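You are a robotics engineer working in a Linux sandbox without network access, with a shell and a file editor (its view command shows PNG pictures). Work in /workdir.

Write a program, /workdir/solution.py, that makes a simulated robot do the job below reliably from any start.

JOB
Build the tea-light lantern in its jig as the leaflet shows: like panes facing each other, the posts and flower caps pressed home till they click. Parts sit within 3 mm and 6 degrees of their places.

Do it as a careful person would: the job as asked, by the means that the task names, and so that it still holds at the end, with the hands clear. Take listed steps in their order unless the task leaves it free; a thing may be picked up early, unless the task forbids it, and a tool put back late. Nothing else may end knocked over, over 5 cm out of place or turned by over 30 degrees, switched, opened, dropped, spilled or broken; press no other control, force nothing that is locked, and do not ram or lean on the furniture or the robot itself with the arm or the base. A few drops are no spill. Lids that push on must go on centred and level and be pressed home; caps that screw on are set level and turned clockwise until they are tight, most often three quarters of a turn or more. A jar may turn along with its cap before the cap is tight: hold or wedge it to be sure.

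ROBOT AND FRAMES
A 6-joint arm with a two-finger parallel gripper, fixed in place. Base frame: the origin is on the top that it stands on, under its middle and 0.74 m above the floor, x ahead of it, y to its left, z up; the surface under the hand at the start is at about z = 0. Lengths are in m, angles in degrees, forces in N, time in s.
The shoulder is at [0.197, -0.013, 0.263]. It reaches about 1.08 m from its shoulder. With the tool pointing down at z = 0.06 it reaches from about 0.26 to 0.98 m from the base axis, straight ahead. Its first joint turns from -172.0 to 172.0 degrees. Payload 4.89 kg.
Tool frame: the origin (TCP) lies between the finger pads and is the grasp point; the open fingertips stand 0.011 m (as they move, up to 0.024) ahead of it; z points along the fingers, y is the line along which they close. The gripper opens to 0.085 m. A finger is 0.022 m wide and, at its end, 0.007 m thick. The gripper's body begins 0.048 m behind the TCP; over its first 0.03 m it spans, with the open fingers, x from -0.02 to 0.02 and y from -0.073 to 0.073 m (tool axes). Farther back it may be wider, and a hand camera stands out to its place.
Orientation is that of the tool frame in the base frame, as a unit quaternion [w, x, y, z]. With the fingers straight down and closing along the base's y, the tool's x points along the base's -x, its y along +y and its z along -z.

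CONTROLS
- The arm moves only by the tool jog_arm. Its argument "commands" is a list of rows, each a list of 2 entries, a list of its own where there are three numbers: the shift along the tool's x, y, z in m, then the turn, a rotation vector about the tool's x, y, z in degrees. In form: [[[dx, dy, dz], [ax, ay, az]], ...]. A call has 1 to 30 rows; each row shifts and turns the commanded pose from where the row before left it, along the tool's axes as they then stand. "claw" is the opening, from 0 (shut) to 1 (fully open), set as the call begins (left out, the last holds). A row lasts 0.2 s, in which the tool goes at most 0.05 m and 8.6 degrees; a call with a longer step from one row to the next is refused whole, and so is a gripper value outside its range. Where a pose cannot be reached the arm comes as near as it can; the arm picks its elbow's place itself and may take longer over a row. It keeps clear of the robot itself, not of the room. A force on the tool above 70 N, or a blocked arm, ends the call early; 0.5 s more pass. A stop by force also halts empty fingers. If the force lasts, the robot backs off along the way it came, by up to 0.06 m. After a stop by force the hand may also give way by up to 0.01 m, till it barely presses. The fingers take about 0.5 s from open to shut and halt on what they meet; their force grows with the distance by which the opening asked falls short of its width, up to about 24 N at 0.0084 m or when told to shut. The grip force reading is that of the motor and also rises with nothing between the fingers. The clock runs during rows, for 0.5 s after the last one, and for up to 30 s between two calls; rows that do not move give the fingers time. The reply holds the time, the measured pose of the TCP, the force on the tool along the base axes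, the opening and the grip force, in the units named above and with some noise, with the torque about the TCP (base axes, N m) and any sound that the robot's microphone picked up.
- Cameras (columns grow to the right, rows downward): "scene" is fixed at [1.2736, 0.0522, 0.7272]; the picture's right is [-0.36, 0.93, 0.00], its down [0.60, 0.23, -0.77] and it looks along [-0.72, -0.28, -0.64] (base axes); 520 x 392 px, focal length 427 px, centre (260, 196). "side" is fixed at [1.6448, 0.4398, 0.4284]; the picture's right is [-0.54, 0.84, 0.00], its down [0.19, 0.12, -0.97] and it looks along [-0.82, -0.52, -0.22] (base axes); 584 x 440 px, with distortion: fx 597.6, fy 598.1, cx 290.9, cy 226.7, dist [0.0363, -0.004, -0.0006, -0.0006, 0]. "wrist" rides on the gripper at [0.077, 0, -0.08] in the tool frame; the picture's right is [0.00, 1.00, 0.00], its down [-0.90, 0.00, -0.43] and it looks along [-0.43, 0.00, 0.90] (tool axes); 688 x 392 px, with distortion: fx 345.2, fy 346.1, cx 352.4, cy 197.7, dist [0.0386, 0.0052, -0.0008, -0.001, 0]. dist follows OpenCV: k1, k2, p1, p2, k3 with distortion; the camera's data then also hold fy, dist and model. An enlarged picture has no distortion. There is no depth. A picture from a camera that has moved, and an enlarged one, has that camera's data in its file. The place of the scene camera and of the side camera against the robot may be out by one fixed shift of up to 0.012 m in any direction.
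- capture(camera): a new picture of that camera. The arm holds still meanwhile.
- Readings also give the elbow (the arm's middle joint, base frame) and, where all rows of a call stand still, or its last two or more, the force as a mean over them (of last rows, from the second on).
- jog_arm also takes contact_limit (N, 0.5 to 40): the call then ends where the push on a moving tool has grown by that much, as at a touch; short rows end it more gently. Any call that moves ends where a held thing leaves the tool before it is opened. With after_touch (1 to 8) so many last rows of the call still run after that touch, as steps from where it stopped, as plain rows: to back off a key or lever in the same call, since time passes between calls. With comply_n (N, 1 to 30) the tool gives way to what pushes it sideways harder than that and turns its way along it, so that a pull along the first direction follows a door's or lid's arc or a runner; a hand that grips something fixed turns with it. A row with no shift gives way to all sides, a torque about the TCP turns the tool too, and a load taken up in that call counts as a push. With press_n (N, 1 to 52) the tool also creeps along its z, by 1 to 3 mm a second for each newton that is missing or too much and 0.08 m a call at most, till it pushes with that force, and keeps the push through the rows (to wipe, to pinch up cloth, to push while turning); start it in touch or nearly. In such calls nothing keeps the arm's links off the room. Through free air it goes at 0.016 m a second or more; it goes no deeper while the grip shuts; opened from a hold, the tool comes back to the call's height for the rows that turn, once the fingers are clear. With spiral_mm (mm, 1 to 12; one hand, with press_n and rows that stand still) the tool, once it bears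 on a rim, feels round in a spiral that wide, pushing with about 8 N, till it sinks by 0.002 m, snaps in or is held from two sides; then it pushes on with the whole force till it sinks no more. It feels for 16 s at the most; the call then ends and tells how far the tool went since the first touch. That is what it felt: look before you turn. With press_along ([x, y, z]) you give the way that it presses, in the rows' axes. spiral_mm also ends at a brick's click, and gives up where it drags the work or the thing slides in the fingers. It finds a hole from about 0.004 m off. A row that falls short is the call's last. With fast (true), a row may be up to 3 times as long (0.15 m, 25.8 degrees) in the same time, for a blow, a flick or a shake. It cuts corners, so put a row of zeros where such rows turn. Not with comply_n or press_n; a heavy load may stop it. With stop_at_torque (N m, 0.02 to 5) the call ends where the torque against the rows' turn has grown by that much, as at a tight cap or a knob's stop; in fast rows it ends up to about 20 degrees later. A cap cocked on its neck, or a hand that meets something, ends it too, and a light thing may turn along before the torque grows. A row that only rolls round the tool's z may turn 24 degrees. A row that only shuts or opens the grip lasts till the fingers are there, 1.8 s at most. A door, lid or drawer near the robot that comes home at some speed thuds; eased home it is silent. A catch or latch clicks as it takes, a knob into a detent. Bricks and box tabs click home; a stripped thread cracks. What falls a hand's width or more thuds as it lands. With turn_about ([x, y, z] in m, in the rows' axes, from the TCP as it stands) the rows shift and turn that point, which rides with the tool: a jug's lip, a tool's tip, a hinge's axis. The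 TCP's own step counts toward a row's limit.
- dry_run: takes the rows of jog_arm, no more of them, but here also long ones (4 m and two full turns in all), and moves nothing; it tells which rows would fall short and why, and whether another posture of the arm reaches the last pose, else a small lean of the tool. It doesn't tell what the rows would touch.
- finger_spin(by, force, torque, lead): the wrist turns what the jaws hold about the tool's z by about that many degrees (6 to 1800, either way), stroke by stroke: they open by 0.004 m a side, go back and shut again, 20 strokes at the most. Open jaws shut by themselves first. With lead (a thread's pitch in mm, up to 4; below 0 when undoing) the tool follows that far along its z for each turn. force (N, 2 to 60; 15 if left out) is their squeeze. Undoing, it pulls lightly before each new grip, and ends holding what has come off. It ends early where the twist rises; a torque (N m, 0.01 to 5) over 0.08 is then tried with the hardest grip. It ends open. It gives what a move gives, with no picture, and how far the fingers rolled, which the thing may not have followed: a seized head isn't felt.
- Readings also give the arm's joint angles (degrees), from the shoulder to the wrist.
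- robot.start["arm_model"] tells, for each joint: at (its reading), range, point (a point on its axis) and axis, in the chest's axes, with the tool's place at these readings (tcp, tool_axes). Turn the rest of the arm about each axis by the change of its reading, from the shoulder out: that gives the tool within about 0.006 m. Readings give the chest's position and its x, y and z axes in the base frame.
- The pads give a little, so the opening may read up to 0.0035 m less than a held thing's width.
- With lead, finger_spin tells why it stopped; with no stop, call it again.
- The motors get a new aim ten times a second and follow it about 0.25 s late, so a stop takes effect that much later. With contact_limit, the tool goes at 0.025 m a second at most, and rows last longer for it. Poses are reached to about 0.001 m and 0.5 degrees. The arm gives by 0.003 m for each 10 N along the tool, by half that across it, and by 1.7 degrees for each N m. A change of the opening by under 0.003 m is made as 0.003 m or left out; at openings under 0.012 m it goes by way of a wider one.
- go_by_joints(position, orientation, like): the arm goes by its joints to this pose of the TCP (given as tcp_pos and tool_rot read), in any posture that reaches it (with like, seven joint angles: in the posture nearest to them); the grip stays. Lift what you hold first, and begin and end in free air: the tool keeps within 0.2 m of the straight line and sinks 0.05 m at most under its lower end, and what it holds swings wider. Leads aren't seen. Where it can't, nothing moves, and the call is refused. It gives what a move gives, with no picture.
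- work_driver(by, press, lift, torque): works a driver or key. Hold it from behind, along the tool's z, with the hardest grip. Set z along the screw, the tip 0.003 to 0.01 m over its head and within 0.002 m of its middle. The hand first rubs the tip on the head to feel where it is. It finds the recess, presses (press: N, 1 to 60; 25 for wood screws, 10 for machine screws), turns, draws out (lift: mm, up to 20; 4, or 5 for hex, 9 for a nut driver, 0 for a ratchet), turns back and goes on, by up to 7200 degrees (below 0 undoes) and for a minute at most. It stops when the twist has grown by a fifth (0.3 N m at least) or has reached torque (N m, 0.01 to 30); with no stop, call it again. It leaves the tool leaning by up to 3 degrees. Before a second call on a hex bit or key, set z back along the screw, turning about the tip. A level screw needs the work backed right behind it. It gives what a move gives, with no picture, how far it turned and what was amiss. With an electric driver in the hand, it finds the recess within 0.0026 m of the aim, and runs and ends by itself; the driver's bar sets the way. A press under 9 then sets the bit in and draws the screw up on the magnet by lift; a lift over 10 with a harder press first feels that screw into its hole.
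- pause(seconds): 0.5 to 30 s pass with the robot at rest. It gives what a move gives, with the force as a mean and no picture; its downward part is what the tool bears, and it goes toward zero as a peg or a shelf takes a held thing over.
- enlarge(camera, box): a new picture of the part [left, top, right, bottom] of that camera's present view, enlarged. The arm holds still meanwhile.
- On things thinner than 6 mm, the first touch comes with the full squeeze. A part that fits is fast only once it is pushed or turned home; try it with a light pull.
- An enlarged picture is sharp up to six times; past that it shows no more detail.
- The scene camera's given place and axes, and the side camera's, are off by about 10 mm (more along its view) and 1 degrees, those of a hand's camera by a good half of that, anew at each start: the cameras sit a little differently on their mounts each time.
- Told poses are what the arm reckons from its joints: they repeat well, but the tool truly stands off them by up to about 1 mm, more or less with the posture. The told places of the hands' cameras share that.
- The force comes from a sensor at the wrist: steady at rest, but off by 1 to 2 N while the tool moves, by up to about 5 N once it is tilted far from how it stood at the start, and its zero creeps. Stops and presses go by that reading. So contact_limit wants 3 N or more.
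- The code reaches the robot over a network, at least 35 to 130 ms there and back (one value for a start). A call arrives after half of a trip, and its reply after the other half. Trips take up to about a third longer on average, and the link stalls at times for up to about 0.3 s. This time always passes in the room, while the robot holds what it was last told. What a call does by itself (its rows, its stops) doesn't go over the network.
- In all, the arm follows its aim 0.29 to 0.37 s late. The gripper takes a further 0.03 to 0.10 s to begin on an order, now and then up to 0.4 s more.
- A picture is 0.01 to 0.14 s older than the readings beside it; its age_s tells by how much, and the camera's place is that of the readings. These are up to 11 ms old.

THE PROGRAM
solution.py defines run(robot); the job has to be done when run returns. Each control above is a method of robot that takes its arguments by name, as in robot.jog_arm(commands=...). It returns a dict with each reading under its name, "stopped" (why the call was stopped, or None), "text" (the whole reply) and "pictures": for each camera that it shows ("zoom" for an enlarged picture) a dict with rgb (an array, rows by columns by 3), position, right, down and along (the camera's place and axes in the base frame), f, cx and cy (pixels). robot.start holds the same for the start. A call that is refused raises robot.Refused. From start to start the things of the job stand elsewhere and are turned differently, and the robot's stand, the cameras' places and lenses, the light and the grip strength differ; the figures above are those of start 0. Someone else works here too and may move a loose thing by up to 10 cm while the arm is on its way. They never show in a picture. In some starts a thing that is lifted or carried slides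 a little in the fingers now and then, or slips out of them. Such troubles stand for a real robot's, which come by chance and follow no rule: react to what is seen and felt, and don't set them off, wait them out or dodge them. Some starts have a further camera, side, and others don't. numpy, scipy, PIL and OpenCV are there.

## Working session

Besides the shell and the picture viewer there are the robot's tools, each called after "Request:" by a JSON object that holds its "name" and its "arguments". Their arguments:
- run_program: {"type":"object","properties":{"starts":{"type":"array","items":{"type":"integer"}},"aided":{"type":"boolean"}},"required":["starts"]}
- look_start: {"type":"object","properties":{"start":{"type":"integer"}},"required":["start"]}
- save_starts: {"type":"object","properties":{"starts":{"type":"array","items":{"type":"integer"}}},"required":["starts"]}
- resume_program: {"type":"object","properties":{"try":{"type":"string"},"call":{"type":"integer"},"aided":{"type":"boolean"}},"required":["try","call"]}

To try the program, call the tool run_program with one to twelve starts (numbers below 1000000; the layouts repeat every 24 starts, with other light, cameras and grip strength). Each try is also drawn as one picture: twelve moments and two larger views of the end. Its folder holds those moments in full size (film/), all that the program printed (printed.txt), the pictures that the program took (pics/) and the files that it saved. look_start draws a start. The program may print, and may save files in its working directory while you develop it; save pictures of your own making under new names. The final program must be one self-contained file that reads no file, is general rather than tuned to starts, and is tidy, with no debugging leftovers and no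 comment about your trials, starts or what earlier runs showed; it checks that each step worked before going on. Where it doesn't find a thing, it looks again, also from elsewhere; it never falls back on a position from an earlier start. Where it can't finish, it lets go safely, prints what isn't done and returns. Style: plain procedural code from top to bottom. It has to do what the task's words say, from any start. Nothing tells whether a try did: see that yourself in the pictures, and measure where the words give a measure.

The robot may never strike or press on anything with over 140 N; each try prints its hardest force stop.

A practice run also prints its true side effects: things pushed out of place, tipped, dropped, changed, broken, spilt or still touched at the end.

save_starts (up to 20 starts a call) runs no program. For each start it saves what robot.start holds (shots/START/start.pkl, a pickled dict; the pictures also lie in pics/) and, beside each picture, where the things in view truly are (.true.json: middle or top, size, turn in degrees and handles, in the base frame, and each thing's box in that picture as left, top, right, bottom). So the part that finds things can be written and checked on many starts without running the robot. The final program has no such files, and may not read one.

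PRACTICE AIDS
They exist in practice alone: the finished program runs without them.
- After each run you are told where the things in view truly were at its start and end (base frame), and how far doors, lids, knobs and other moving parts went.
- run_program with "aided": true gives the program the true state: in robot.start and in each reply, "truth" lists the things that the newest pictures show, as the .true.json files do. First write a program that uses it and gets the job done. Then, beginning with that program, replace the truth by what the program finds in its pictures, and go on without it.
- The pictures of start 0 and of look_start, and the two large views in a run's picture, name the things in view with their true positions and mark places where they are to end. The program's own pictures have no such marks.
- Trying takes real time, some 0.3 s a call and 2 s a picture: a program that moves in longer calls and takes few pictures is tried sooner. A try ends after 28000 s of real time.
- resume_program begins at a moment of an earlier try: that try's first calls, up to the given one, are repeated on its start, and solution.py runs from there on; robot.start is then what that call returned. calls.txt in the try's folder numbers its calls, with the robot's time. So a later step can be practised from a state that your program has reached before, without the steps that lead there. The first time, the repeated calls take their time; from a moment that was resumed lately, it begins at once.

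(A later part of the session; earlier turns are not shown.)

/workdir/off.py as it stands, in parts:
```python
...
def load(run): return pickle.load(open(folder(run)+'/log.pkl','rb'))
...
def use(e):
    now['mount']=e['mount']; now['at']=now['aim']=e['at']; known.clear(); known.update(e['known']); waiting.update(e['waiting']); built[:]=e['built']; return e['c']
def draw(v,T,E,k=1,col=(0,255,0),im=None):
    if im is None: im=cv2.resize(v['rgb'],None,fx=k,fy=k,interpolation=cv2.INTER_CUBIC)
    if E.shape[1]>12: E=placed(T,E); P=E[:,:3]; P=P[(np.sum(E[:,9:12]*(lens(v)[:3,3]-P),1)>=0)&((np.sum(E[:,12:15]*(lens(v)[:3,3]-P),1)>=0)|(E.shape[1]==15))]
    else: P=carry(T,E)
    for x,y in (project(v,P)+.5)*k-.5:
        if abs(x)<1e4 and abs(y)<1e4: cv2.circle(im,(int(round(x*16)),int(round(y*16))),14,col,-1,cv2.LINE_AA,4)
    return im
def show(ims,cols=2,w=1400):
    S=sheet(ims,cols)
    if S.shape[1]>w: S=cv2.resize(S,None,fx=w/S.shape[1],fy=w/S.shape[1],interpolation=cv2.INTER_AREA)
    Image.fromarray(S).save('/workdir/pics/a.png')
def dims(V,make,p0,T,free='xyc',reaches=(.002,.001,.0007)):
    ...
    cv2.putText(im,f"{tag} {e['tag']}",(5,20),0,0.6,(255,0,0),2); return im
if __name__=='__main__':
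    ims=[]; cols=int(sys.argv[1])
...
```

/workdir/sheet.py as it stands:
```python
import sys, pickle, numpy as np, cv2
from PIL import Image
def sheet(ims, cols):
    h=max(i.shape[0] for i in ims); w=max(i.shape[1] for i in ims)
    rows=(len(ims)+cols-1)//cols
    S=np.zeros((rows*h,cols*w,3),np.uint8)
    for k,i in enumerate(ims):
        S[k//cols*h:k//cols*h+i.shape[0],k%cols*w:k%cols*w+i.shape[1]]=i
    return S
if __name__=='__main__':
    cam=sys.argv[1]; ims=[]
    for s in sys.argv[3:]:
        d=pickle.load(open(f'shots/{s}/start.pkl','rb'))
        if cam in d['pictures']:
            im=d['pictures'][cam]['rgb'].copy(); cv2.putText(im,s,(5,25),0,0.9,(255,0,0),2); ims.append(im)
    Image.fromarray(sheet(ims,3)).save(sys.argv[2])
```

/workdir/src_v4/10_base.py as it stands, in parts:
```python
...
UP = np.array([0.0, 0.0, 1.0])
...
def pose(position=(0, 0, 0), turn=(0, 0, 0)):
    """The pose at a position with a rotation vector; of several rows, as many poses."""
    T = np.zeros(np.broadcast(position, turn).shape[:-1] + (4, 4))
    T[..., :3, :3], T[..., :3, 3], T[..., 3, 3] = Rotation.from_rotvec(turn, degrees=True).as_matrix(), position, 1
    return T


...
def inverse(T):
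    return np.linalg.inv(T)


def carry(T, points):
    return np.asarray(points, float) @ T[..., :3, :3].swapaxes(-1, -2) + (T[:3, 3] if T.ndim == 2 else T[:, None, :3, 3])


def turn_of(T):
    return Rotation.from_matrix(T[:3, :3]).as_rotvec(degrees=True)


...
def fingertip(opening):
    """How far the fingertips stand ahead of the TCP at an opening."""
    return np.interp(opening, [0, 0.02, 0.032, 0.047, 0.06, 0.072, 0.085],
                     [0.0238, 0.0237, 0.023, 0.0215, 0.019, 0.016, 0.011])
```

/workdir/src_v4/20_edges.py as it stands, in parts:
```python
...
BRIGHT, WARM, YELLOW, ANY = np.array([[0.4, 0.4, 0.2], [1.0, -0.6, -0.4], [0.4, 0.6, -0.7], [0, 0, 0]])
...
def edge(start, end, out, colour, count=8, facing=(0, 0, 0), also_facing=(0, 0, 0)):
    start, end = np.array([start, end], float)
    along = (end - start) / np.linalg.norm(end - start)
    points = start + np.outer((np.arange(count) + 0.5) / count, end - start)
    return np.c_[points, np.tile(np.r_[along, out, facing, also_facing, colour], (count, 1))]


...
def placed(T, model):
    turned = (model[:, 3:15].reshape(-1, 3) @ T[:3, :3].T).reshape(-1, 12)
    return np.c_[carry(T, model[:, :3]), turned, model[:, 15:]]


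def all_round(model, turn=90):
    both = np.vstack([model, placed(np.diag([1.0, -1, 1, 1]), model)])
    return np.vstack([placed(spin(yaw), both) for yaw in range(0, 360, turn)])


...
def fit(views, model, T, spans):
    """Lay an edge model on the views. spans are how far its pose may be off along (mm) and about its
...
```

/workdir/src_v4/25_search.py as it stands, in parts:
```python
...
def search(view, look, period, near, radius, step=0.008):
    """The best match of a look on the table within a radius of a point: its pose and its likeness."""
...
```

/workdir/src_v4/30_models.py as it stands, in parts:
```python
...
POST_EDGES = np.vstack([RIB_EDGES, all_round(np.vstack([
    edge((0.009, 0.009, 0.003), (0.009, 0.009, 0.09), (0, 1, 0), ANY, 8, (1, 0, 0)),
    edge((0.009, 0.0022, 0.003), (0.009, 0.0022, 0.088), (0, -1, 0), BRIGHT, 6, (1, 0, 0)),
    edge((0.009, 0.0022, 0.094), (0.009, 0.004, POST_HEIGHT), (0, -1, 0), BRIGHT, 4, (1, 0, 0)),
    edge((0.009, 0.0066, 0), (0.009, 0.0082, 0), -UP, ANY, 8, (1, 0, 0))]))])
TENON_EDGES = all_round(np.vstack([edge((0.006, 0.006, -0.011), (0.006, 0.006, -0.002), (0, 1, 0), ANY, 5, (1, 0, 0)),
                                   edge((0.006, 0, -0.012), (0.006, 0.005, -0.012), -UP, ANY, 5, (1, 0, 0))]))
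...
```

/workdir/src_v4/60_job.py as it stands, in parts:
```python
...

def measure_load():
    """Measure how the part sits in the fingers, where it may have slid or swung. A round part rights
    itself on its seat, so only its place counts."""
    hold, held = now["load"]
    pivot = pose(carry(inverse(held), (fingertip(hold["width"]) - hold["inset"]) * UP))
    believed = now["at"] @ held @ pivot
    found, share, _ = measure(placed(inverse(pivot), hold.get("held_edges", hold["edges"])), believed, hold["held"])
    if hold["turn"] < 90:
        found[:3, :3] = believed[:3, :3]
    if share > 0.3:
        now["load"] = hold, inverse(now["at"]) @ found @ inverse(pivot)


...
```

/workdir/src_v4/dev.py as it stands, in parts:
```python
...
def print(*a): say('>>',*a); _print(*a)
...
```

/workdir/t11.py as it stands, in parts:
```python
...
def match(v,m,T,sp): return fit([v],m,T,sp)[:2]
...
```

Request:
{"name": "run_program", "arguments": {"starts": [35,39,41,45,43,37,44,42], "aided": true}}

```text
start 35: the program ran to its end; ended at 185 s after 125 calls; force stops 0; side effects: none; picture: runs/034_start35/film.png
truly, at the start (base frame, m): brass cup middle [0.539, -0.423, 0.006], turned 175.0 degrees; pink tea light middle [0.712, -0.452, 0.008], turned -11.0 degrees; orange pane middle [0.337, -0.371, 0.054], turned 176.0 degrees; blue pane middle [0.222, -0.363, 0.054], turned 176.0 degrees; orange pane middle [0.218, -0.42, 0.054], turned 176.0 degrees; blue pane middle [0.333, -0.427, 0.054], turned 176.0 degrees; roof frame middle [0.677, -0.323, 0.011], turned 83.0 degrees; corner post middle [0.366, -0.232, 0.068], turned 151.0 degrees; corner post middle [0.318, -0.205, 0.068], turned 151.0 degrees; corner post middle [0.27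, -0.178, 0.068], turned 151.0 degrees; corner post middle [0.222, -0.151, 0.068], turned 151.0 degrees; flower cap middle [0.882, -0.163, 0.026], turned -143.0 degrees; flower cap middle [0.913, -0.204, 0.026], turned -93.0 degrees; flower cap middle [0.945, -0.246, 0.026], turned -43.0 degrees; flower cap middle [0.976, -0.288, 0.026], turned 7.0 degrees; lantern foot middle [0.5, -0.285, 0.02], turned 180.0 degrees
truly, at the end (base frame, m): brass cup middle [0.539, -0.423, 0.006], turned 175.0 degrees; pink tea light middle [0.712, -0.452, 0.008], turned -11.0 degrees; orange pane middle [0.337, -0.371, 0.054], turned 176.0 degrees; blue pane middle [0.222, -0.363, 0.054], turned 176.0 degrees; orange pane middle [0.218, -0.42, 0.054], turned 176.0 degrees; blue pane middle [0.333, -0.427, 0.054], turned 176.0 degrees; roof frame middle [0.677, -0.323, 0.011], turned 83.0 degrees; corner post middle [0.548, -0.237, 0.075], turned 180.0 degrees; corner post middle [0.452, -0.237, 0.075], turned -180.0 degrees; corner post middle [0.452, -0.333, 0.075], turned 180.0 degrees; corner post middle [0.548, -0.333, 0.075], turned 180.0 degrees; flower cap middle [0.882, -0.163, 0.026], turned -143.0 degrees; flower cap middle [0.913, -0.204, 0.026], turned -93.0 degrees; flower cap middle [0.945, -0.246, 0.026], turned -43.0 degrees; flower cap middle [0.976, -0.288, 0.026], turned 7.0 degrees; lantern foot middle [0.5, -0.285, 0.02], turned -180.0 degrees
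The lantern is built.

start 39: the program ran to its end; ended at 193 s after 124 calls; force stops 0; side effects: none; picture: runs/034_start39/film.png
truly, at the start (base frame, m): brass cup middle [0.722, -0.217, 0.006], turned 25.0 degrees; pink tea light middle [0.476, -0.148, 0.008], turned -67.0 degrees; orange pane middle [0.307, -0.409, 0.054], turned 171.0 degrees; blue pane middle [0.194, -0.392, 0.054], turned 171.0 degrees; orange pane middle [0.185, -0.448, 0.054], turned 171.0 degrees; blue pane middle [0.299, -0.465, 0.054], turned 171.0 degrees; roof frame middle [0.718, -0.341, 0.011], turned 171.0 degrees; corner post middle [0.313, -0.182, 0.068], turned -160.0 degrees; corner post middle [0.261, -0.201, 0.068], turned -160.0 degrees; corner post middle [0.21, -0.22, 0.068], turned -160.0 degrees; corner post middle [0.158, -0.24, 0.068], turned -160.0 degrees; flower cap middle [0.935, -0.195, 0.026], turned -178.0 degrees; flower cap middle [0.937, -0.247, 0.026], turned -128.0 degrees; flower cap middle [0.939, -0.299, 0.026], turned -78.0 degrees; flower cap middle [0.94, -0.351, 0.026], turned -28.0 degrees; pane stand middle [0.246, -0.428, 0.013], turned 171.0 degrees
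truly, at the end (base frame, m): brass cup middle [0.722, -0.217, 0.006], turned 25.0 degrees; pink tea light middle [0.476, -0.148, 0.008], turned -67.0 degrees; orange pane middle [0.307, -0.409, 0.054], turned 171.0 degrees; blue pane middle [0.194, -0.392, 0.054], turned 171.0 degrees; orange pane middle [0.185, -0.448, 0.054], turned 171.0 degrees; blue pane middle [0.299, -0.465, 0.054], turned 171.0 degrees; roof frame middle [0.718, -0.341, 0.011], turned 171.0 degrees; corner post middle [0.598, -0.237, 0.075], turned -180.0 degrees; corner post middle [0.502, -0.237, 0.075], turned -90.0 degrees; corner post middle [0.502, -0.333, 0.075], turned 180.0 degrees; corner post middle [0.598, -0.333, 0.075], turned -90.0 degrees; flower cap middle [0.935, -0.195, 0.026], turned -178.0 degrees; flower cap middle [0.937, -0.247, 0.026], turned -128.0 degrees; flower cap middle [0.939, -0.299, 0.026], turned -78.0 degrees; flower cap middle [0.94, -0.351, 0.026], turned -28.0 degrees; lantern foot middle [0.55, -0.285, 0.02], turned 180.0 degrees
The lantern is built.

start 41: the program ran to its end; ended at 505 s after 230 calls; force stops 0; side effects: none; picture: runs/034_start41/film.png
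truly, at the start (base frame, m): brass cup middle [0.468, 0.32, 0.006], turned 84.0 degrees; pink tea light middle [0.669, 0.044, 0.008], turned -179.0 degrees; orange pane middle [0.543, 0.003, 0.054], turned -139.0 degrees; blue pane middle [0.456, -0.072, 0.054], turned -139.0 degrees; orange pane middle [0.494, -0.116, 0.054], turned -139.0 degrees; blue pane middle [0.581, -0.04, 0.054], turned -139.0 degrees; roof frame middle [0.789, 0.262, 0.011], turned -53.0 degrees; corner post middle [0.462, 0.071, 0.068], turned -128.0 degrees; corner post middle [0.428, 0.027, 0.068], turned -128.0 degrees; corner post middle [0.394, -0.016, 0.068], turned -128.0 degrees; corner post middle [0.36, -0.059, 0.068], turned -128.0 degrees; flower cap middle [0.804, 0.491, 0.026], turned -148.0 degrees; flower cap middle [0.832, 0.447, 0.026], turned -98.0 degrees; flower cap middle [0.859, 0.403, 0.026], turned -48.0 degrees; flower cap middle [0.886, 0.359, 0.026], turned 2.0 degrees
truly, at the end (base frame, m): brass cup middle [0.468, 0.32, 0.006], turned 84.0 degrees; pink tea light middle [0.669, 0.044, 0.008], turned -179.0 degrees; orange pane middle [0.543, 0.003, 0.054], turned -139.0 degrees; blue pane middle [0.456, -0.072, 0.054], turned -139.0 degrees; orange pane middle [0.494, -0.116, 0.054], turned -139.0 degrees; blue pane middle [0.581, -0.04, 0.054], turned -139.0 degrees; roof frame middle [0.789, 0.262, 0.011], turned -53.0 degrees; corner post middle [0.522, 0.188, 0.075], turned -135.0 degrees; corner post middle [0.59, 0.12, 0.075], turned -135.0 degrees; corner post middle [0.59, 0.255, 0.075], turned -45.0 degrees; corner post middle [0.658, 0.188, 0.075], turned -45.0 degrees; flower cap middle [0.804, 0.491, 0.026], turned -148.0 degrees; flower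 cap middle [0.832, 0.447, 0.026], turned -98.0 degrees; flower cap middle [0.859, 0.403, 0.026], turned -48.0 degrees; flower cap middle [0.886, 0.359, 0.026], turned 2.0 degrees; lantern foot middle [0.59, 0.188, 0.02], turned -135.0 degrees
The post: it slipped out of the fingers.
The post: it has to be put down and taken anew.
The post: it has to be put down and taken anew.
The post: it slipped out of the fingers.
The post: it has to be put down and taken anew.
The lantern is built.

start 45: the program ran to its end; ended at 181 s after 124 calls; force stops 0; side effects: none; picture: runs/034_start45/film.png
truly, at the start (base frame, m): brass cup middle [0.665, -0.4, 0.006], turned -118.0 degrees; pink tea light middle [0.792, -0.019, 0.008], turned -12.0 degrees; orange pane middle [0.378, -0.364, 0.054], turned -174.0 degrees; blue pane middle [0.263, -0.377, 0.054], turned -174.0 degrees; orange pane middle [0.27, -0.434, 0.054], turned -174.0 degrees; blue pane middle [0.384, -0.421, 0.054], turned -174.0 degrees; roof frame middle [0.736, -0.262, 0.011], turned -167.0 degrees; corner post middle [0.419, -0.105, 0.068], turned -175.0 degrees; corner post middle [0.365, -0.11, 0.068], turned -175.0 degrees; corner post middle [0.31, -0.114, 0.068], turned -175.0 degrees; corner post middle [0.255, -0.119, 0.068], turned -175.0 degrees; flower cap middle [0.924, -0.181, 0.026], turned -143.0 degrees; flower cap middle [0.955, -0.223, 0.026], turned -93.0 degrees; flower cap middle [0.986, -0.265, 0.026], turned -43.0 degrees; flower cap middle [1.018, -0.306, 0.026], turned 7.0 degrees; lantern foot middle [0.55, -0.285, 0.02], turned 180.0 degrees
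truly, at the end (base frame, m): brass cup middle [0.665, -0.4, 0.006], turned -118.0 degrees; pink tea light middle [0.792, -0.019, 0.008], turned -12.0 degrees; orange pane middle [0.378, -0.364, 0.054], turned -174.0 degrees; blue pane middle [0.263, -0.377, 0.054], turned -174.0 degrees; orange pane middle [0.27, -0.434, 0.054], turned -174.0 degrees; blue pane middle [0.384, -0.421, 0.054], turned -174.0 degrees; roof frame middle [0.736, -0.262, 0.011], turned -167.0 degrees; corner post middle [0.598, -0.236, 0.075], turned -180.0 degrees; corner post middle [0.502, -0.237, 0.075], turned -180.0 degrees; corner post middle [0.502, -0.333, 0.075], turned -180.0 degrees; corner post middle [0.598, -0.332, 0.075], turned -180.0 degrees; flower cap middle [0.924, -0.181, 0.026], turned -143.0 degrees; flower cap middle [0.955, -0.223, 0.026], turned -93.0 degrees; flower cap middle [0.986, -0.265, 0.026], turned -43.0 degrees; flower cap middle [1.018, -0.306, 0.026], turned 7.0 degrees; lantern foot middle [0.55, -0.285, 0.02], turned -180.0 degrees
The lantern is built.

start 43: the program ran to its end; ended at 195 s after 128 calls; force stops 0; side effects: none; picture: runs/034_start43/film.png
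truly, at the start (base frame, m): brass cup middle [0.541, 0.485, 0.006], turned -15.0 degrees; pink tea light middle [0.708, 0.445, 0.008], turned 95.0 degrees; orange pane middle [0.462, -0.024, 0.054], turned -125.0 degrees; blue pane middle [0.396, -0.118, 0.054], turned -125.0 degrees; orange pane middle [0.442, -0.151, 0.054], turned -125.0 degrees; blue pane middle [0.508, -0.057, 0.054], turned -125.0 degrees; roof frame middle [0.785, 0.331, 0.011], turned 73.0 degrees; corner post middle [0.383, 0.152, 0.068], turned -117.0 degrees; corner post middle [0.358, 0.103, 0.068], turned -117.0 degrees; corner post middle [0.333, 0.054, 0.068], turned -117.0 degrees; corner post middle [0.308, 0.005, 0.068], turned -117.0 degrees; flower cap middle [0.831, 0.501, 0.026], turned -139.0 degrees; flower cap middle [0.865, 0.461, 0.026], turned -89.0 degrees; flower cap middle [0.899, 0.422, 0.026], turned -39.0 degrees; flower cap middle [0.933, 0.383, 0.026], turned 11.0 degrees; post stand middle [0.345, 0.078, 0.01], turned -117.0 degrees
truly, at the end (base frame, m): brass cup middle [0.541, 0.485, 0.006], turned -15.0 degrees; pink tea light middle [0.708, 0.445, 0.008], turned 95.0 degrees; orange pane middle [0.462, -0.024, 0.054], turned -125.0 degrees; blue pane middle [0.396, -0.118, 0.054], turned -125.0 degrees; orange pane middle [0.442, -0.151, 0.054], turned -125.0 degrees; blue pane middle [0.508, -0.057, 0.054], turned -125.0 degrees; roof frame middle [0.785, 0.331, 0.011], turned 73.0 degrees; corner post middle [0.591, 0.255, 0.075], turned -136.0 degrees; corner post middle [0.523, 0.188, 0.075], turned -136.0 degrees; corner post middle [0.59, 0.12, 0.075], turned -136.0 degrees; corner post middle [0.659, 0.187, 0.075], turned -46.0 degrees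; flower cap middle [0.831, 0.501, 0.026], turned -139.0 degrees; flower cap middle [0.865, 0.461, 0.026], turned -89.0 degrees; flower cap middle [0.899, 0.422, 0.026], turned -39.0 degrees; flower cap middle [0.933, 0.383, 0.026], turned 11.0 degrees; lantern foot middle [0.591, 0.187, 0.02], turned -136.0 degrees
The lantern is built.

start 37: the program ran to its end; ended at 182 s after 126 calls; force stops 0; side effects: none; picture: runs/034_start37/film.png
truly, at the start (base frame, m): brass cup middle [0.58, 0.385, 0.006], turned -74.0 degrees; pink tea light middle [0.637, 0.498, 0.008], turned 129.0 degrees; orange pane middle [0.466, 0.068, 0.054], turned -150.0 degrees; blue pane middle [0.366, 0.01, 0.054], turned -150.0 degrees; orange pane middle [0.395, -0.039, 0.054], turned -150.0 degrees; blue pane middle [0.494, 0.019, 0.054], turned -150.0 degrees; roof frame middle [0.78, 0.265, 0.011], turned 70.0 degrees; corner post middle [0.383, 0.192, 0.068], turned -131.0 degrees; corner post middle [0.347, 0.15, 0.068], turned -131.0 degrees; corner post middle [0.311, 0.109, 0.068], turned -131.0 degrees; corner post middle [0.275, 0.067, 0.068], turned -131.0 degrees; flower cap middle [0.775, 0.5, 0.026], turned -102.0 degrees; flower cap middle [0.826, 0.489, 0.026], turned -52.0 degrees; flower cap middle [0.877, 0.479, 0.026], turned -2.0 degrees; flower cap middle [0.928, 0.468, 0.026], turned 48.0 degrees; lantern foot middle [0.555, 0.223, 0.02], turned -135.0 degrees
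truly, at the end (base frame, m): brass cup middle [0.58, 0.385, 0.006], turned -74.0 degrees; pink tea light middle [0.637, 0.498, 0.008], turned 129.0 degrees; orange pane middle [0.466, 0.068, 0.054], turned -150.0 degrees; blue pane middle [0.366, 0.01, 0.054], turned -150.0 degrees; orange pane middle [0.395, -0.039, 0.054], turned -150.0 degrees; blue pane middle [0.494, 0.019, 0.054], turned -150.0 degrees; roof frame middle [0.78, 0.265, 0.011], turned 70.0 degrees; corner post middle [0.556, 0.291, 0.075], turned -135.0 degrees; corner post middle [0.488, 0.223, 0.075], turned -135.0 degrees; corner post middle [0.556, 0.155, 0.075], turned -135.0 degrees; corner post middle [0.624, 0.223, 0.075], turned -135.0 degrees; flower cap middle [0.775, 0.5, 0.026], turned -102.0 degrees; flower cap middle [0.826, 0.489, 0.026], turned -52.0 degrees; flower cap middle [0.877, 0.479, 0.026], turned -2.0 degrees; flower cap middle [0.928, 0.468, 0.026], turned 48.0 degrees; lantern foot middle [0.556, 0.223, 0.02], turned -135.0 degrees
The lantern is built.

start 44: the program ran to its end; ended at 276 s after 152 calls; force stops 0; side effects: none; picture: runs/034_start44/film.png
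truly, at the start (base frame, m): brass cup middle [0.43, 0.313, 0.006], turned 99.0 degrees; pink tea light middle [0.689, 0.122, 0.008], turned 3.0 degrees; orange pane middle [0.482, 0.076, 0.054], turned -133.0 degrees; blue pane middle [0.404, -0.009, 0.054], turned -133.0 degrees; orange pane middle [0.446, -0.047, 0.054], turned -133.0 degrees; blue pane middle [0.524, 0.037, 0.054], turned -133.0 degrees; roof frame middle [0.835, 0.284, 0.011], turned -133.0 degrees; corner post middle [0.406, 0.176, 0.068], turned -157.0 degrees; corner post middle [0.355, 0.155, 0.068], turned -157.0 degrees; corner post middle [0.305, 0.134, 0.068], turned -157.0 degrees; corner post middle [0.254, 0.112, 0.068], turned -157.0 degrees; flower cap middle [0.725, 0.529, 0.026], turned -170.0 degrees; flower cap middle [0.733, 0.478, 0.026], turned -120.0 degrees; flower cap middle [0.742, 0.427, 0.026], turned -70.0 degrees; flower cap middle [0.751, 0.375, 0.026], turned -20.0 degrees; lantern foot middle [0.59, 0.187, 0.02], turned -135.0 degrees
truly, at the end (base frame, m): brass cup middle [0.43, 0.313, 0.006], turned 99.0 degrees; pink tea light middle [0.689, 0.122, 0.008], turned 3.0 degrees; orange pane middle [0.482, 0.076, 0.054], turned -133.0 degrees; blue pane middle [0.404, -0.009, 0.054], turned -133.0 degrees; orange pane middle [0.446, -0.047, 0.054], turned -133.0 degrees; blue pane middle [0.524, 0.037, 0.054], turned -133.0 degrees; roof frame middle [0.835, 0.284, 0.011], turned -133.0 degrees; corner post middle [0.591, 0.255, 0.075], turned -136.0 degrees; corner post middle [0.523, 0.187, 0.075], turned -136.0 degrees; corner post middle [0.59, 0.119, 0.075], turned -136.0 degrees; corner post middle [0.658, 0.187, 0.075], turned -135.0 degrees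; flower cap middle [0.725, 0.529, 0.026], turned -170.0 degrees; flower cap middle [0.733, 0.478, 0.026], turned -120.0 degrees; flower cap middle [0.742, 0.427, 0.026], turned -70.0 degrees; flower cap middle [0.751, 0.375, 0.026], turned -20.0 degrees; lantern foot middle [0.59, 0.187, 0.02], turned -135.0 degrees
The post: it slipped out of the fingers.
The lantern is built.

start 42: the program ran to its end; ended at 208 s after 131 calls; force stops 0; side effects: none; picture: runs/034_start42/film.png
truly, at the start (base frame, m): brass cup middle [0.418, -0.444, 0.006], turned -3.0 degrees; pink tea light middle [0.372, -0.236, 0.008], turned 118.0 degrees; orange pane middle [0.333, -0.771, 0.054], turned -66.0 degrees; blue pane middle [0.379, -0.876, 0.054], turned -66.0 degrees; orange pane middle [0.431, -0.853, 0.054], turned -66.0 degrees; blue pane middle [0.385, -0.748, 0.054], turned -66.0 degrees; roof frame middle [0.307, -0.358, 0.011], turned 2.0 degrees; corner post middle [0.085, -0.722, 0.068], turned -81.0 degrees; corner post middle [0.094, -0.776, 0.068], turned -81.0 degrees; corner post middle [0.103, -0.83, 0.068], turned -81.0 degrees; corner post middle [0.111, -0.885, 0.068], turned -81.0 degrees; flower cap middle [0.25, -0.132, 0.026], turned -98.0 degrees; flower cap middle [0.302, -0.139, 0.026], turned -48.0 degrees; flower cap middle [0.353, -0.146, 0.026], turned 2.0 degrees; flower cap middle [0.405, -0.153, 0.026], turned 52.0 degrees; lantern foot middle [0.285, -0.55, 0.02], turned -90.0 degrees
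truly, at the end (base frame, m): brass cup middle [0.418, -0.444, 0.006], turned -3.0 degrees; pink tea light middle [0.372, -0.236, 0.008], turned 118.0 degrees; orange pane middle [0.333, -0.771, 0.054], turned -66.0 degrees; blue pane middle [0.379, -0.876, 0.054], turned -66.0 degrees; orange pane middle [0.431, -0.853, 0.054], turned -66.0 degrees; blue pane middle [0.385, -0.748, 0.054], turned -66.0 degrees; roof frame middle [0.307, -0.358, 0.011], turned 2.0 degrees; corner post middle [0.237, -0.598, 0.075], turned -90.0 degrees; corner post middle [0.237, -0.502, 0.075], turned -90.0 degrees; corner post middle [0.333, -0.502, 0.075], turned -90.0 degrees; corner post middle [0.333, -0.598, 0.075], turned -90.0 degrees; flower cap middle [0.25, -0.132, 0.026], turned -98.0 degrees; flower cap middle [0.302, -0.139, 0.026], turned -48.0 degrees; flower cap middle [0.353, -0.146, 0.026], turned 2.0 degrees; flower cap middle [0.405, -0.153, 0.026], turned 52.0 degrees; lantern foot middle [0.285, -0.55, 0.02], turned -90.0 degrees
The lantern is built.
```

```bash
cd /workdir && cat > t35.py <<'E'
from off import *
def pairs(run,starts):
    for s in starts:
        L=load(f'{run}s{s}')
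        for i,e in enumerate(L):
            if e['tag'].startswith('measure_load') and 'found' in e and i+1<len(L) and 'found' not in L[i+1]: yield s,i,e,L[i+1]
if __name__=='__main__':
    ims=[]
    for s,i,e,z in pairs(34,[35,39,45,43,37,42]):
        v=use(z); T=z['at']@z['load'][1]; im=draw(v,T,np.vstack([POST_EDGES,TENON_EDGES]))[:,150:540]
        im=np.ascontiguousarray(im); cv2.putText(im,f"{s}:{i} t{z['load'][0]['tilt']}",(5,20),0,0.6,(255,0,0),2); ims.append(im)
    show(ims[:20],5,1700)
E
python3 t35.py
```

```text
(no output)
```

View /workdir/pics/a.png

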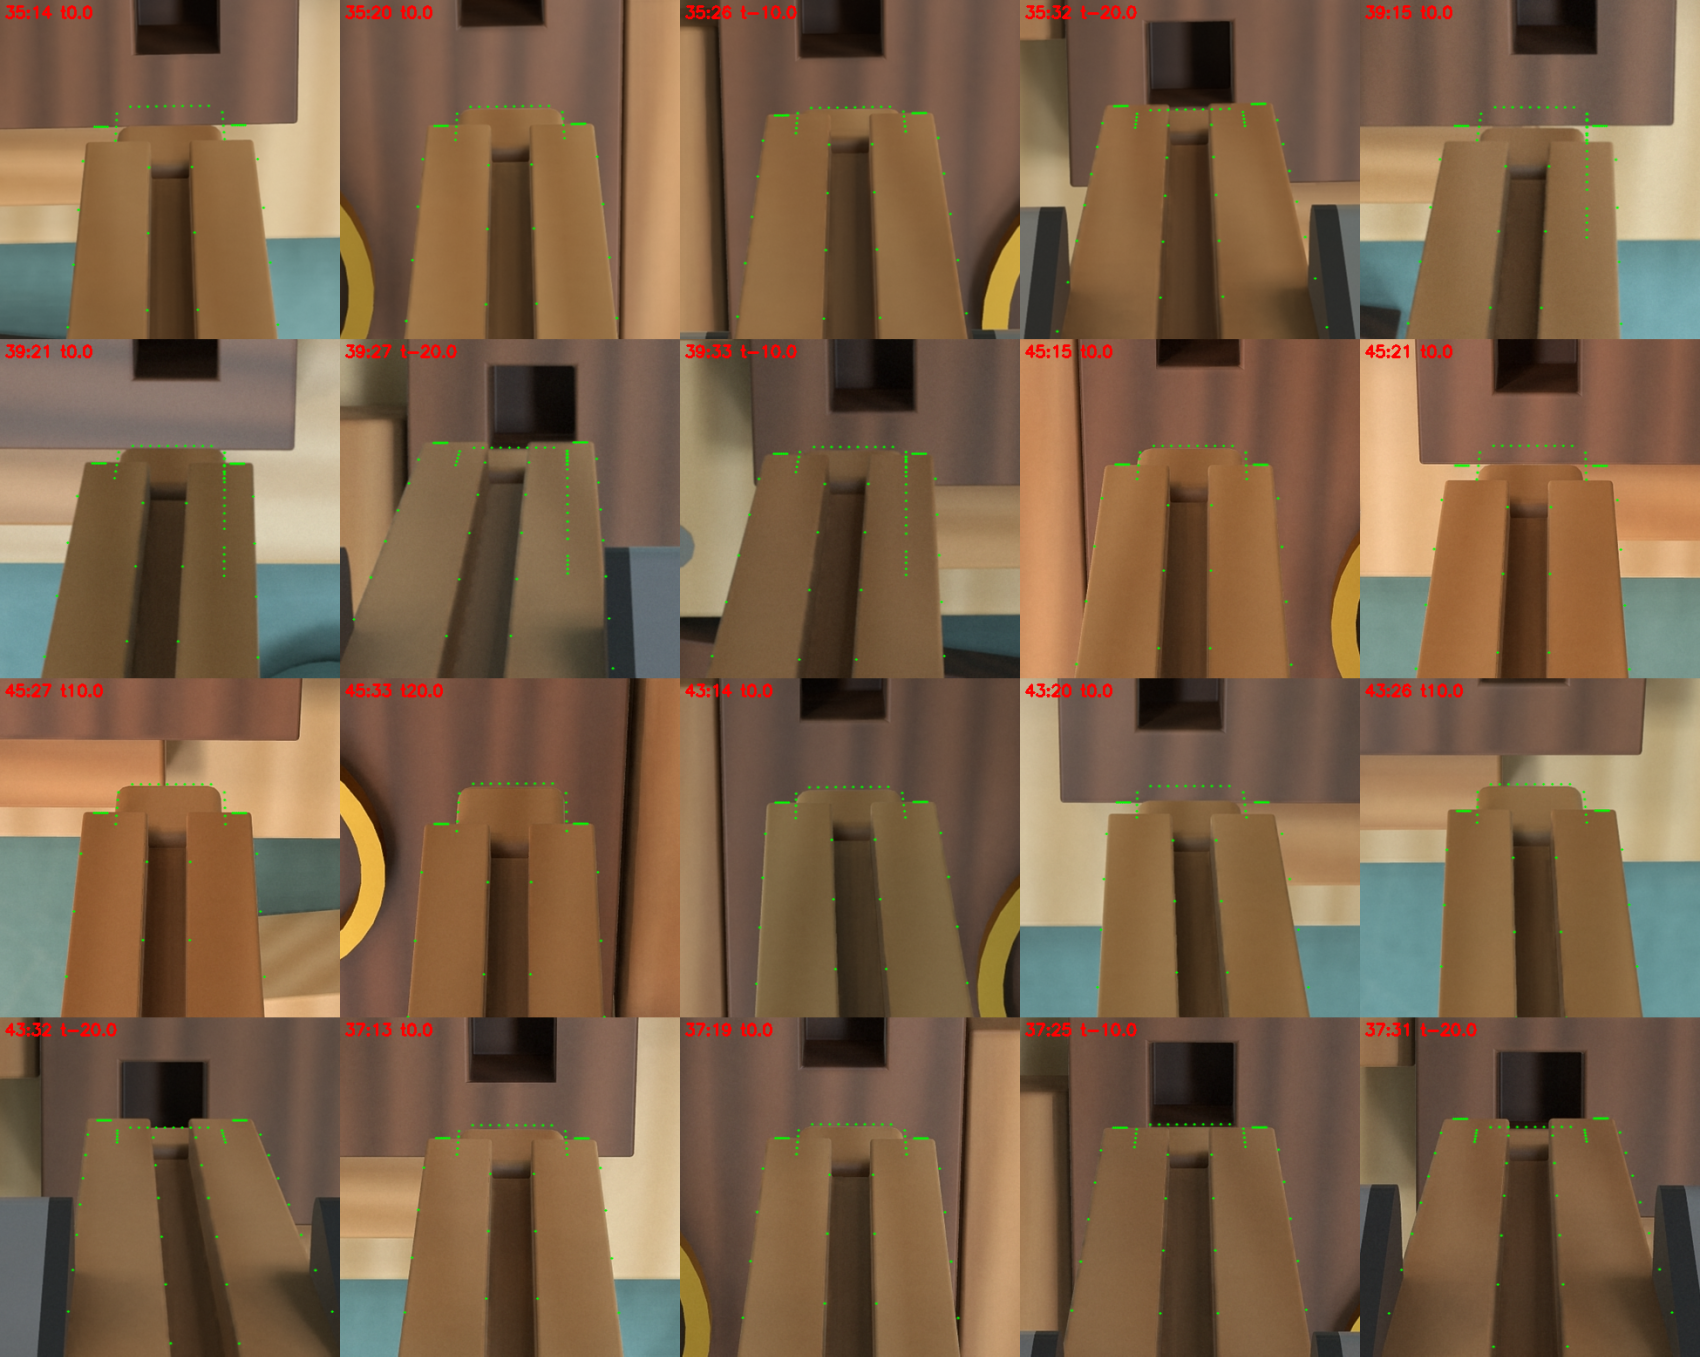

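```bash
cd /workdir && cat > t36.py <<'E'
from t35 import *
def tip(gx=.004,tz=-.0114,tx=.006,sx=.009,gy=.0022):
    F=(1,0,0)
    return all_round(np.vstack([edge((gx,0,0),(gx,.0016,0),-UP,BRIGHT,8,F),
       edge((.009,.0066,0),(.009,.0082,0),-UP,ANY,6,F),
       edge((tx,0,tz),(tx,.0015,tz),-UP,ANY,4,F),
       edge((.009,sx,.002),(.009,sx,.02),(0,1,0),ANY,6,F),
       edge((.009,gy,.005),(.009,gy,.02),(0,-1,0),BRIGHT,6,F)]))
if __name__=='__main__':
    R=[]
    for s,i,e,z in pairs(34,[35,39,45,43,37,42,44,41]):
        v=use(z); T=z['at']@z['load'][1]
        if (s,i) in [(35,14),(39,15),(45,21),(43,20)]: continue
        M,p,sh=dims([v],lambda gx,tz,sx,gy:tip(gx,tz,.006,sx,gy),[.004,-.0114,.009,.0022],T,'xy',(.001,.0006,.0005))
        print(s,i,z['load'][0]['tilt'],p,sh,((inverse(T)@M)[:2,3]*1000).round(2))
E
python3 t36.py
```

```text
35 20 0.0 [  4.5  -11.37   8.87   2.15] 1.0 [-0.06  0.12]
35 26 -10.0 [  4.5  -11.21   8.92   2.17] 0.98 [-0.06 -0.06]
35 32 -20.0 [  4.5  -13.     8.94   2.21] 0.97 [-0.11 -0.08]
39 21 0.0 [  4.54 -11.14   8.97   2.14] 1.0 [-0.11  0.07]
39 27 -20.0 [  4.48 -11.08   9.02   2.14] 0.98 [-0.07 -0.16]
39 33 -10.0 [  4.48 -10.96   8.9    2.12] 0.98 [ 0.08 -0.16]
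45 15 0.0 [  4.52 -11.12   8.87   2.08] 0.98 [ 0.03 -0.29]
45 27 10.0 [  4.57 -11.45   8.92   1.93] 1.0 [-0.1  -0.18]
45 33 20.0 [  4.51 -11.42   9.02   1.93] 1.0 [ 0.02 -0.06]
43 14 0.0 [  4.49 -11.05   8.96   2.11] 1.0 [-0.01 -0.01]
43 26 10.0 [  4.52 -11.28   8.96   2.13] 1.0 [-0.14 -0.08]
43 32 -20.0 [  4.46 -10.95   8.97   2.23] 1.0 [-0.18 -0.22]
37 13 0.0 [  4.47 -11.04   9.01   2.01] 0.98 [ 0.11 -0.11]
37 19 0.0 [  4.51 -11.34   8.83   2.14] 0.98 [-0.01  0.02]
37 25 -10.0 [  4.46 -10.92   8.92   2.22] 0.95 [ 0.   -0.02]
37 31 -20.0 [  4.47 -10.99   8.9    2.17] 0.98 [ 0.02 -0.16]
42 18 0.0 [  4.5  -11.17   8.96   1.93] 1.0 [-0.04  0.16]
42 24 0.0 [  4.46 -10.88   9.03   2.08] 1.0 [-0.08  0.05]
42 30 0.0 [  3.38 -11.4    8.71   2.  ] 0.98 [-0.2  -0.04]
42 36 10.0 [  4.48 -11.14   9.     1.92] 1.0 [-0.03 -0.09]
44 24 0.0 [  4.46 -11.13   8.91   2.09] 0.98 [-0.06 -0.09]
44 30 0.0 [  4.5  -10.97   8.96   2.18] 0.98 [-0.09 -0.12]
44 36 -10.0 [  4.47 -10.94   8.96   2.12] 1.0 [-0.03 -0.19]
44 42 -20.0 [  4.5  -11.01   8.98   2.17] 1.0 [ 0.05 -0.17]
41 47 0.0 [  4.46 -11.15   8.88   2.1 ] 0.98 [0.05 0.02]
41 53 0.0 [ 2.72 -6.53  8.73  2.06] 0.97 [-0.12  0.2 ]
41 59 0.0 [ 3.9  -9.41  8.85  1.93] 0.98 [0.27 0.04]
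41 65 0.0 [  4.45 -10.96   9.     2.14] 1.0 [ 0.28 -0.04]
```

```bash
cd /workdir && cat > t37.py <<'E'
from t35 import *
F=(1,0,0)
TIP=all_round(np.vstack([edge((.0045,0,0),(.0045,.0016,0),-UP,BRIGHT,10,F),
       edge((.009,.0066,0),(.009,.0082,0),-UP,ANY,5,F),
       edge((.006,0,-.0111),(.006,.0015,-.0111),-UP,ANY,4,F),
       edge((.009,.009,.002),(.009,.009,.015),(0,1,0),ANY,4,F),
       edge((.009,.0021,.005),(.009,.0021,.015),(0,-1,0),BRIGHT,4,F)]))
rng=np.random.default_rng(0); ims=[]
for s,i,e,z in pairs(34,[35,39,45,43,37,42,44,41]):
    v=use(z); hold,held=z['load']
    pivot=pose(carry(inverse(held),(fingertip(hold["width"])-hold["inset"])*UP)); B=z['at']@held@pivot; M=placed(inverse(pivot),TIP)
    out=[]
    for d in (0,-2.3,-1.4,-.7,.7,1.4,2.3):
        G,sh,_=fit([v],M,B@pose(turn=(rng.normal()*.15,d,0)),(0,0,0,.4,3.5,0)); out.append((turn_of(inverse(B)@G),sh))
        if d==0: G0=G
    print(s,i,hold['tilt'],'first',turn_of(inverse(e['T'])@e['found'])[1].round(2),[f"{t[1]:.2f}" for t,_ in out],f"{out[0][0][0]:.2f} {out[0][1]:.2f}")
E
python3 t37.py
```

```text
35 14 0.0 first 1.46 ['-1.31', '-1.31', '-1.31', '-1.31', '-1.31', '-1.31', '-1.31'] -0.00 1.00
35 20 0.0 first -0.01 ['0.06', '0.05', '0.05', '0.05', '0.06', '0.06', '0.06'] 0.11 0.98
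35 26 -10.0 first -0.1 ['0.05', '0.05', '0.05', '0.05', '0.05', '0.05', '0.05'] -0.10 0.96
35 32 -20.0 first 0.06 ['0.09', '0.08', '0.08', '0.08', '0.08', '0.08', '0.09'] 0.00 0.85
39 15 0.0 first 1.4 ['-1.33', '-1.33', '-1.33', '-1.33', '-1.33', '-1.33', '-1.33'] -0.16 0.66
39 21 0.0 first -0.04 ['0.09', '0.09', '0.09', '0.09', '0.09', '0.09', '0.10'] 0.06 0.66
39 27 -20.0 first -0.26 ['0.04', '0.04', '0.04', '0.04', '0.04', '0.04', '0.04'] -0.06 0.62
39 33 -10.0 first 0.31 ['-0.07', '-0.07', '-0.07', '-0.07', '-0.07', '-0.07', '-0.07'] -0.09 0.68
45 15 0.0 first -0.37 ['-0.01', '-0.01', '-0.01', '-0.01', '-0.01', '-0.01', '-0.01'] -0.16 0.94
45 21 0.0 first 1.16 ['-1.28', '-1.28', '-1.28', '-1.28', '-1.28', '-1.28', '-1.28'] -0.14 0.96
45 27 10.0 first -0.82 ['0.13', '0.12', '0.12', '0.12', '0.13', '0.12', '0.13'] -0.12 1.00
45 33 20.0 first -0.49 ['0.01', '0.00', '0.00', '0.01', '0.01', '0.01', '0.01'] -0.08 0.94
43 14 0.0 first 0.09 ['-0.00', '-0.01', '-0.01', '-0.00', '-0.00', '-0.00', '-0.00'] -0.04 1.00
43 20 0.0 first 0.74 ['-0.96', '-0.96', '-0.96', '-0.96', '-0.96', '-0.96', '-0.96'] -0.01 0.98
43 26 10.0 first 0.09 ['0.12', '0.12', '0.12', '0.12', '0.12', '0.12', '0.12'] -0.08 1.00
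43 32 -20.0 first 0.31 ['0.10', '0.10', '0.10', '0.10', '0.10', '0.10', '0.10'] -0.16 0.68
37 13 0.0 first 0.07 ['-0.09', '-0.09', '-0.09', '-0.09', '-0.09', '-0.09', '-0.09'] -0.03 1.00
37 19 0.0 first -0.18 ['0.03', '0.03', '0.03', '0.03', '0.03', '0.03', '0.03'] 0.09 0.93
37 25 -10.0 first 0.32 ['-0.02', '-0.02', '-0.02', '-0.02', '-0.02', '-0.02', '-0.02'] -0.09 0.93
37 31 -20.0 first -0.31 ['-0.03', '-0.03', '-0.03', '-0.03', '-0.02', '2.37', '-0.02'] -0.03 0.98
42 18 0.0 first -0.11 ['0.03', '0.03', '0.03', '0.03', '0.03', '0.04', '0.04'] 0.11 1.00
42 24 0.0 first 0.34 ['0.03', '0.03', '0.03', '0.03', '0.03', '0.03', '0.03'] 0.03 0.98
42 30 0.0 first 1.3 ['-1.72', '-1.73', '-1.73', '-1.72', '-1.72', '-1.72', '-1.72'] -0.06 1.00
42 36 10.0 first 0.42 ['0.02', '0.02', '0.02', '0.02', '0.02', '0.02', '0.02'] -0.09 0.98
44 24 0.0 first -0.16 ['0.02', '0.02', '0.02', '0.02', '0.03', '0.03', '0.03'] -0.00 0.94
44 30 0.0 first -0.13 ['0.06', '0.06', '0.06', '0.06', '0.06', '0.06', '0.06'] -0.09 1.00
44 36 -10.0 first -0.07 ['0.00', '-0.00', '0.00', '0.00', '0.00', '0.00', '0.00'] -0.10 1.00
44 42 -20.0 first -0.2 ['-0.04', '-0.04', '-0.04', '-0.04', '-0.04', '-0.04', '-0.04'] -0.12 1.00
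41 47 0.0 first 0.06 ['-0.05', '-0.05', '-0.05', '-0.05', '-0.05', '-0.05', '-0.05'] -0.00 0.98
41 53 0.0 first 0.73 ['-1.20', '-1.20', '-1.20', '-1.20', '-1.20', '-1.20', '-1.20'] 0.11 0.96
41 59 0.0 first 0.63 ['-0.61', '-0.62', '-0.62', '-0.62', '-0.61', '-0.61', '-0.61'] -0.02 0.74
41 65 0.0 first 0.05 ['-0.22', '-0.22', '-0.22', '-0.22', '-0.22', '-0.22', '-0.22'] -0.04 0.87
```

```bash
cd /workdir && python3 off.py 3 33s40:59 33s43:56 33s45:57 33s46:62 33s41:72 33s41:74; grep -h "measure_load" runs/033_start*/out.txt | head -0; python3 - <<'E'
import re,glob
for d in sorted(glob.glob('runs/033_start*')):
    kind=None;row=[]
    for l in open(d+'/out.txt'):
        m=re.match(r'\s*\d+ (cup|tea light|post|pane|roof frame|cap) ?(\w*)$',l)
        if m:
            if row: print(d[-2:],' '.join(row))
            kind=m.group(1); row=[]; continue
        if kind!='pane': continue
        m=re.search(r'grip .* tilt (\S+)',l)
        if m: row.append('T'+m.group(1)[:-2])
        m=re.search(r'measure_load (\[.*?\]) (\[.*?\]) ([\d.]+).*true-est (\[.*?\]) t(\d+)',l)
        if m: row.append(f"z{eval(m.group(1))[2]} r{eval(m.group(2))[1]} s{m.group(3)} e{m.group(4).replace(' ','')} t{m.group(5)}")
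        m=re.search(r'set_in (\w+) (\w+) (\[.*?\])',l)
        if m: row.append(f"{m.group(1)[:2]}:{eval(m.group(3))[2]}")
E
```

```text
35 T0 z1.1 r-0.2 s0.75 e[0.8,0.0,-0.2] t0 to:0.8
35 T0 z0.1 r0.2 s0.70 e[1.2,-0.6,-0.6] t0 to:0.4
35 T0 z1.3 r0.3 s0.82 e[-0.1,-1.2,-0.9] t0 to:0.8
35 T0 z1.7 r0.2 s0.82 e[-0.4,-0.1,-1.3] t0 to:1.3
36 T0 z0.2 r0.1 s0.82 e[0.0,-0.8,0.3] t0 to:0.3
36 T10 z-19.4 r-0.1 s0.77 e[0.2,0.2,-0.3] t0 to:0.5
36 T0 z-0.9 r-0.1 s0.72 e[-0.2,0.1,1.1] t0 to:-0.7
36 T0 z0.2 r-0.1 s0.65 e[0.3,0.4,0.5] t0 to:-0.4
37 T0 z1.9 r-0.4 s0.77 e[0.5,0.8,-1.9] t0 to:2.4
37 T0 z-5.3 r0.1 s0.80 e[0.3,0.5,1.0] t0 to:-0.3
37 T0 z0.4 r0.6 s0.79 e[0.4,0.1,-0.4] t0 to:0.4
37 T-10 z-1.2 r0.0 s0.77 e[0.7,-0.2,1.6] t0 to:-1.2
38 T0 z1.3 r0.1 s0.72 e[0.0,0.0,-0.9] t0 to:1.2
38 T20 z-21.0 r-0.1 s0.84 e[0.2,-0.1,-0.5] t1 to:0.9
38 T0 z-0.2 r-0.1 s0.83 e[0.1,0.2,0.4] t0 to:3.1
38 T20 z-2.3 r-0.6 s0.81 e[-0.5,-0.1,0.2] t0 to:0.2
39 T0 z-1.3 r0.4 s0.85 e[0.2,0.1,1.3] t1 to:-1.8
39 T0 z0.7 r-0.2 s0.70 e[-0.0,-0.4,-0.6] t0 to:0.7
39 T0 z-0.7 r0.4 s0.57 e[-0.9,0.8,0.4] t0 to:-0.3
39 T0 z-0.2 r0.3 s0.60 e[-0.8,-0.1,-0.4] t0 to:0.3
40 T0 z-1.5 r0.0 s0.82 e[-0.1,-0.1,1.5] t0 to:-1.1
40 T0 z-6.2 r-0.3 s0.73 e[0.7,-0.2,-0.1] t0 to:0.3
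40 T0 z-0.1 r0.0 s0.66 e[0.2,-0.2,0.1] t0 to:0.0
40 T-10 z-7.4 r0.9 s0.66 e[-0.2,0.3,7.3] t0 to:-1.6
41 T0 T0 z-6.9 r-2.9 s0.61 e[4.4,0.1,-16.2] t1 to:115.5 z-0.5 r0.4 s0.34 e[5.7,-2.5,-15.4] t4 to:114.5 z-0.5 r0.5 s0.39 e[5.8,-3.2,-15.2] t4 to:113.6 T-45 z-0.6 r-0.1 s1.00 e[-0.2,0.5,0.5] t0 to:28.6
41 T0 z-1.1 r-0.1 s0.74 e[0.7,-0.0,1.2] t0 to:-0.9
41 T0 z1.3 r0.1 s0.61 e[0.0,-0.4,-0.7] t0 to:0.9
41 T0 z1.1 r0.2 s0.60 e[0.2,-0.3,0.1] t0 to:0.5
42 T0 z1.3 r0.2 s0.67 e[-0.0,0.5,-1.1] t0 to:1.3
42 T20 z-0.2 r-0.3 s0.73 e[-0.4,-0.2,0.8] t0 to:-0.1
42 T0 z-0.3 r-0.1 s0.81 e[-0.1,-0.0,-0.2] t0 to:0.3
42 T20 z-0.1 r-0.6 s0.72 e[0.0,0.3,0.5] t0 to:0.2
43 T0 z-25.5 r0.6 s0.73 e[-1.0,-1.4,3.1] t1
43 T0 z1.8 r-0.4 s0.79 e[0.2,-0.4,-2.2] t0 to:2.7
43 T0 z3.8 r-0.2 s0.68 e[-0.1,0.1,-2.9] t0 to:2.8
43 T0 z1.2 r0.4 s0.66 e[-0.9,0.3,-0.1] t0 to:0.8
44 T0 z1.0 r-0.4 s0.72 e[1.8,0.7,-0.6] t0 to:0.7
44 T0 z0.2 r-0.0 s0.78 e[0.5,0.3,0.5] t0 to:-0.3
44 T0 z0.4 r-0.3 s0.72 e[0.6,-0.5,-0.6] t1 to:0.4
44 T0 z2.1 r-0.2 s0.82 e[1.6,-1.2,-2.8] t0 to:2.9
45 T0 z1.0 r-0.1 s0.84 e[0.3,0.2,-0.3] t0 to:0.8
45 T0 z1.0 r-0.6 s0.84 e[0.7,-0.4,-1.3] t0 to:1.0
45 T0 z3.1 r-0.1 s0.84 e[0.4,-0.1,-2.2] t0 to:2.3
45 T0 z0.8 r0.2 s0.77 e[0.5,0.6,-1.4] t0 to:1.0
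46 T0 z-1.1 r0.1 s0.84 e[-0.3,-0.7,1.7] t0 to:-1.3
46 T0 z-0.1 r0.5 s0.74 e[-0.6,-1.0,-0.4] t0 to:0.0
46 T0 z0.9 r0.2 s0.68 e[-0.8,0.2,-1.5] t0 to:1.2
46 T0 z3.4 r-0.2 s0.73 e[-0.3,0.7,-3.0] t0 to:2.8
```

View /workdir/pics/a.png

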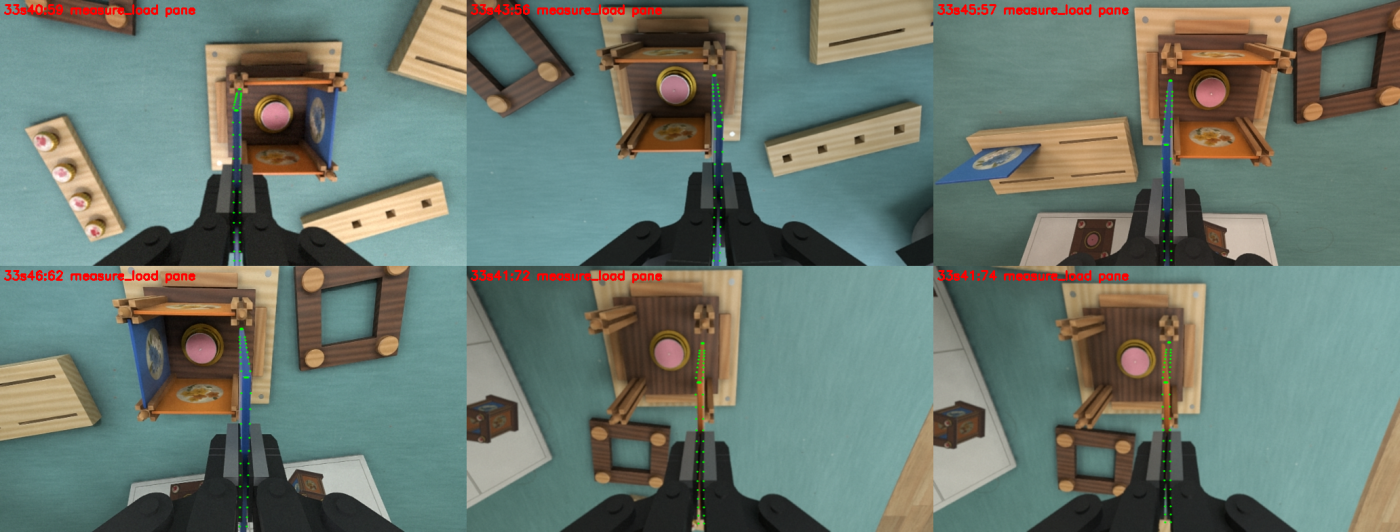

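```bash
cd /workdir && awk '$1>=335 && $1<=362' runs/033_start36/out.txt | cut -c1-170; python3 r2.py 34 41 44; grep -h "is_seated" runs/033_start*/out.txt | wc -l; python3 off.py 2 33s36:60 61
```

```text
  340   #58 measure_load [-0.0, -0.0, -19.4] [-0.0, -0.1, -0.0] 0.77 | true-est [0.2, 0.2, -0.3] t0
  340   #59 measure_lantern [0.1, -0.0, 0.0] [0.0, 0.0, 0.0] 0.73 
  348    set_in touch True [0.6, 0.7, 0.5] 144.2 [0.3, -0.4, 1.5]
  352   #60 is_seated [-0.0, -0.1, 0.0] [0.0, 0.0, -0.2] 0.61 
  352 >> The pane: it does not sit right.
  361   #61 is_seated [0.0, -0.2, 0.0] [0.0, 0.0, -0.0] 0.89 
  361 pane blue
== 034_start41
68 !thud  >> post: it slipped out of the fingers.
138 .61 .54 #22 [485,116,9] t90 e0.3 tilt0 room3.4.  >> post: it has to be put down and taken anew.
220 downT .49 .59 #29 [309,294,10] t90 e0.8 tilt-45 room4.39.  >> post: it has to be put down and taken anew.
223   >> post: it slipped out of the fingers.
295 .48 .61 #38 [360,224,9] t90 e0.6 tilt-45 room4.26.  >> post: it has to be put down and taken anew.
398 downT .36 .51 #45 [607,457,60] t0 e0.8 tilt0 room74.144.  OK
470 spiral  OK
503   >> lantern is built.
== 034_start44
64   >> post: it slipped out of the fingers.
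166 .45 .55 #22 [405,175,67] t0 e1.0 tilt0 room32.61. spiral  OK
239 spiral  OK
274   >> lantern is built.
189
```

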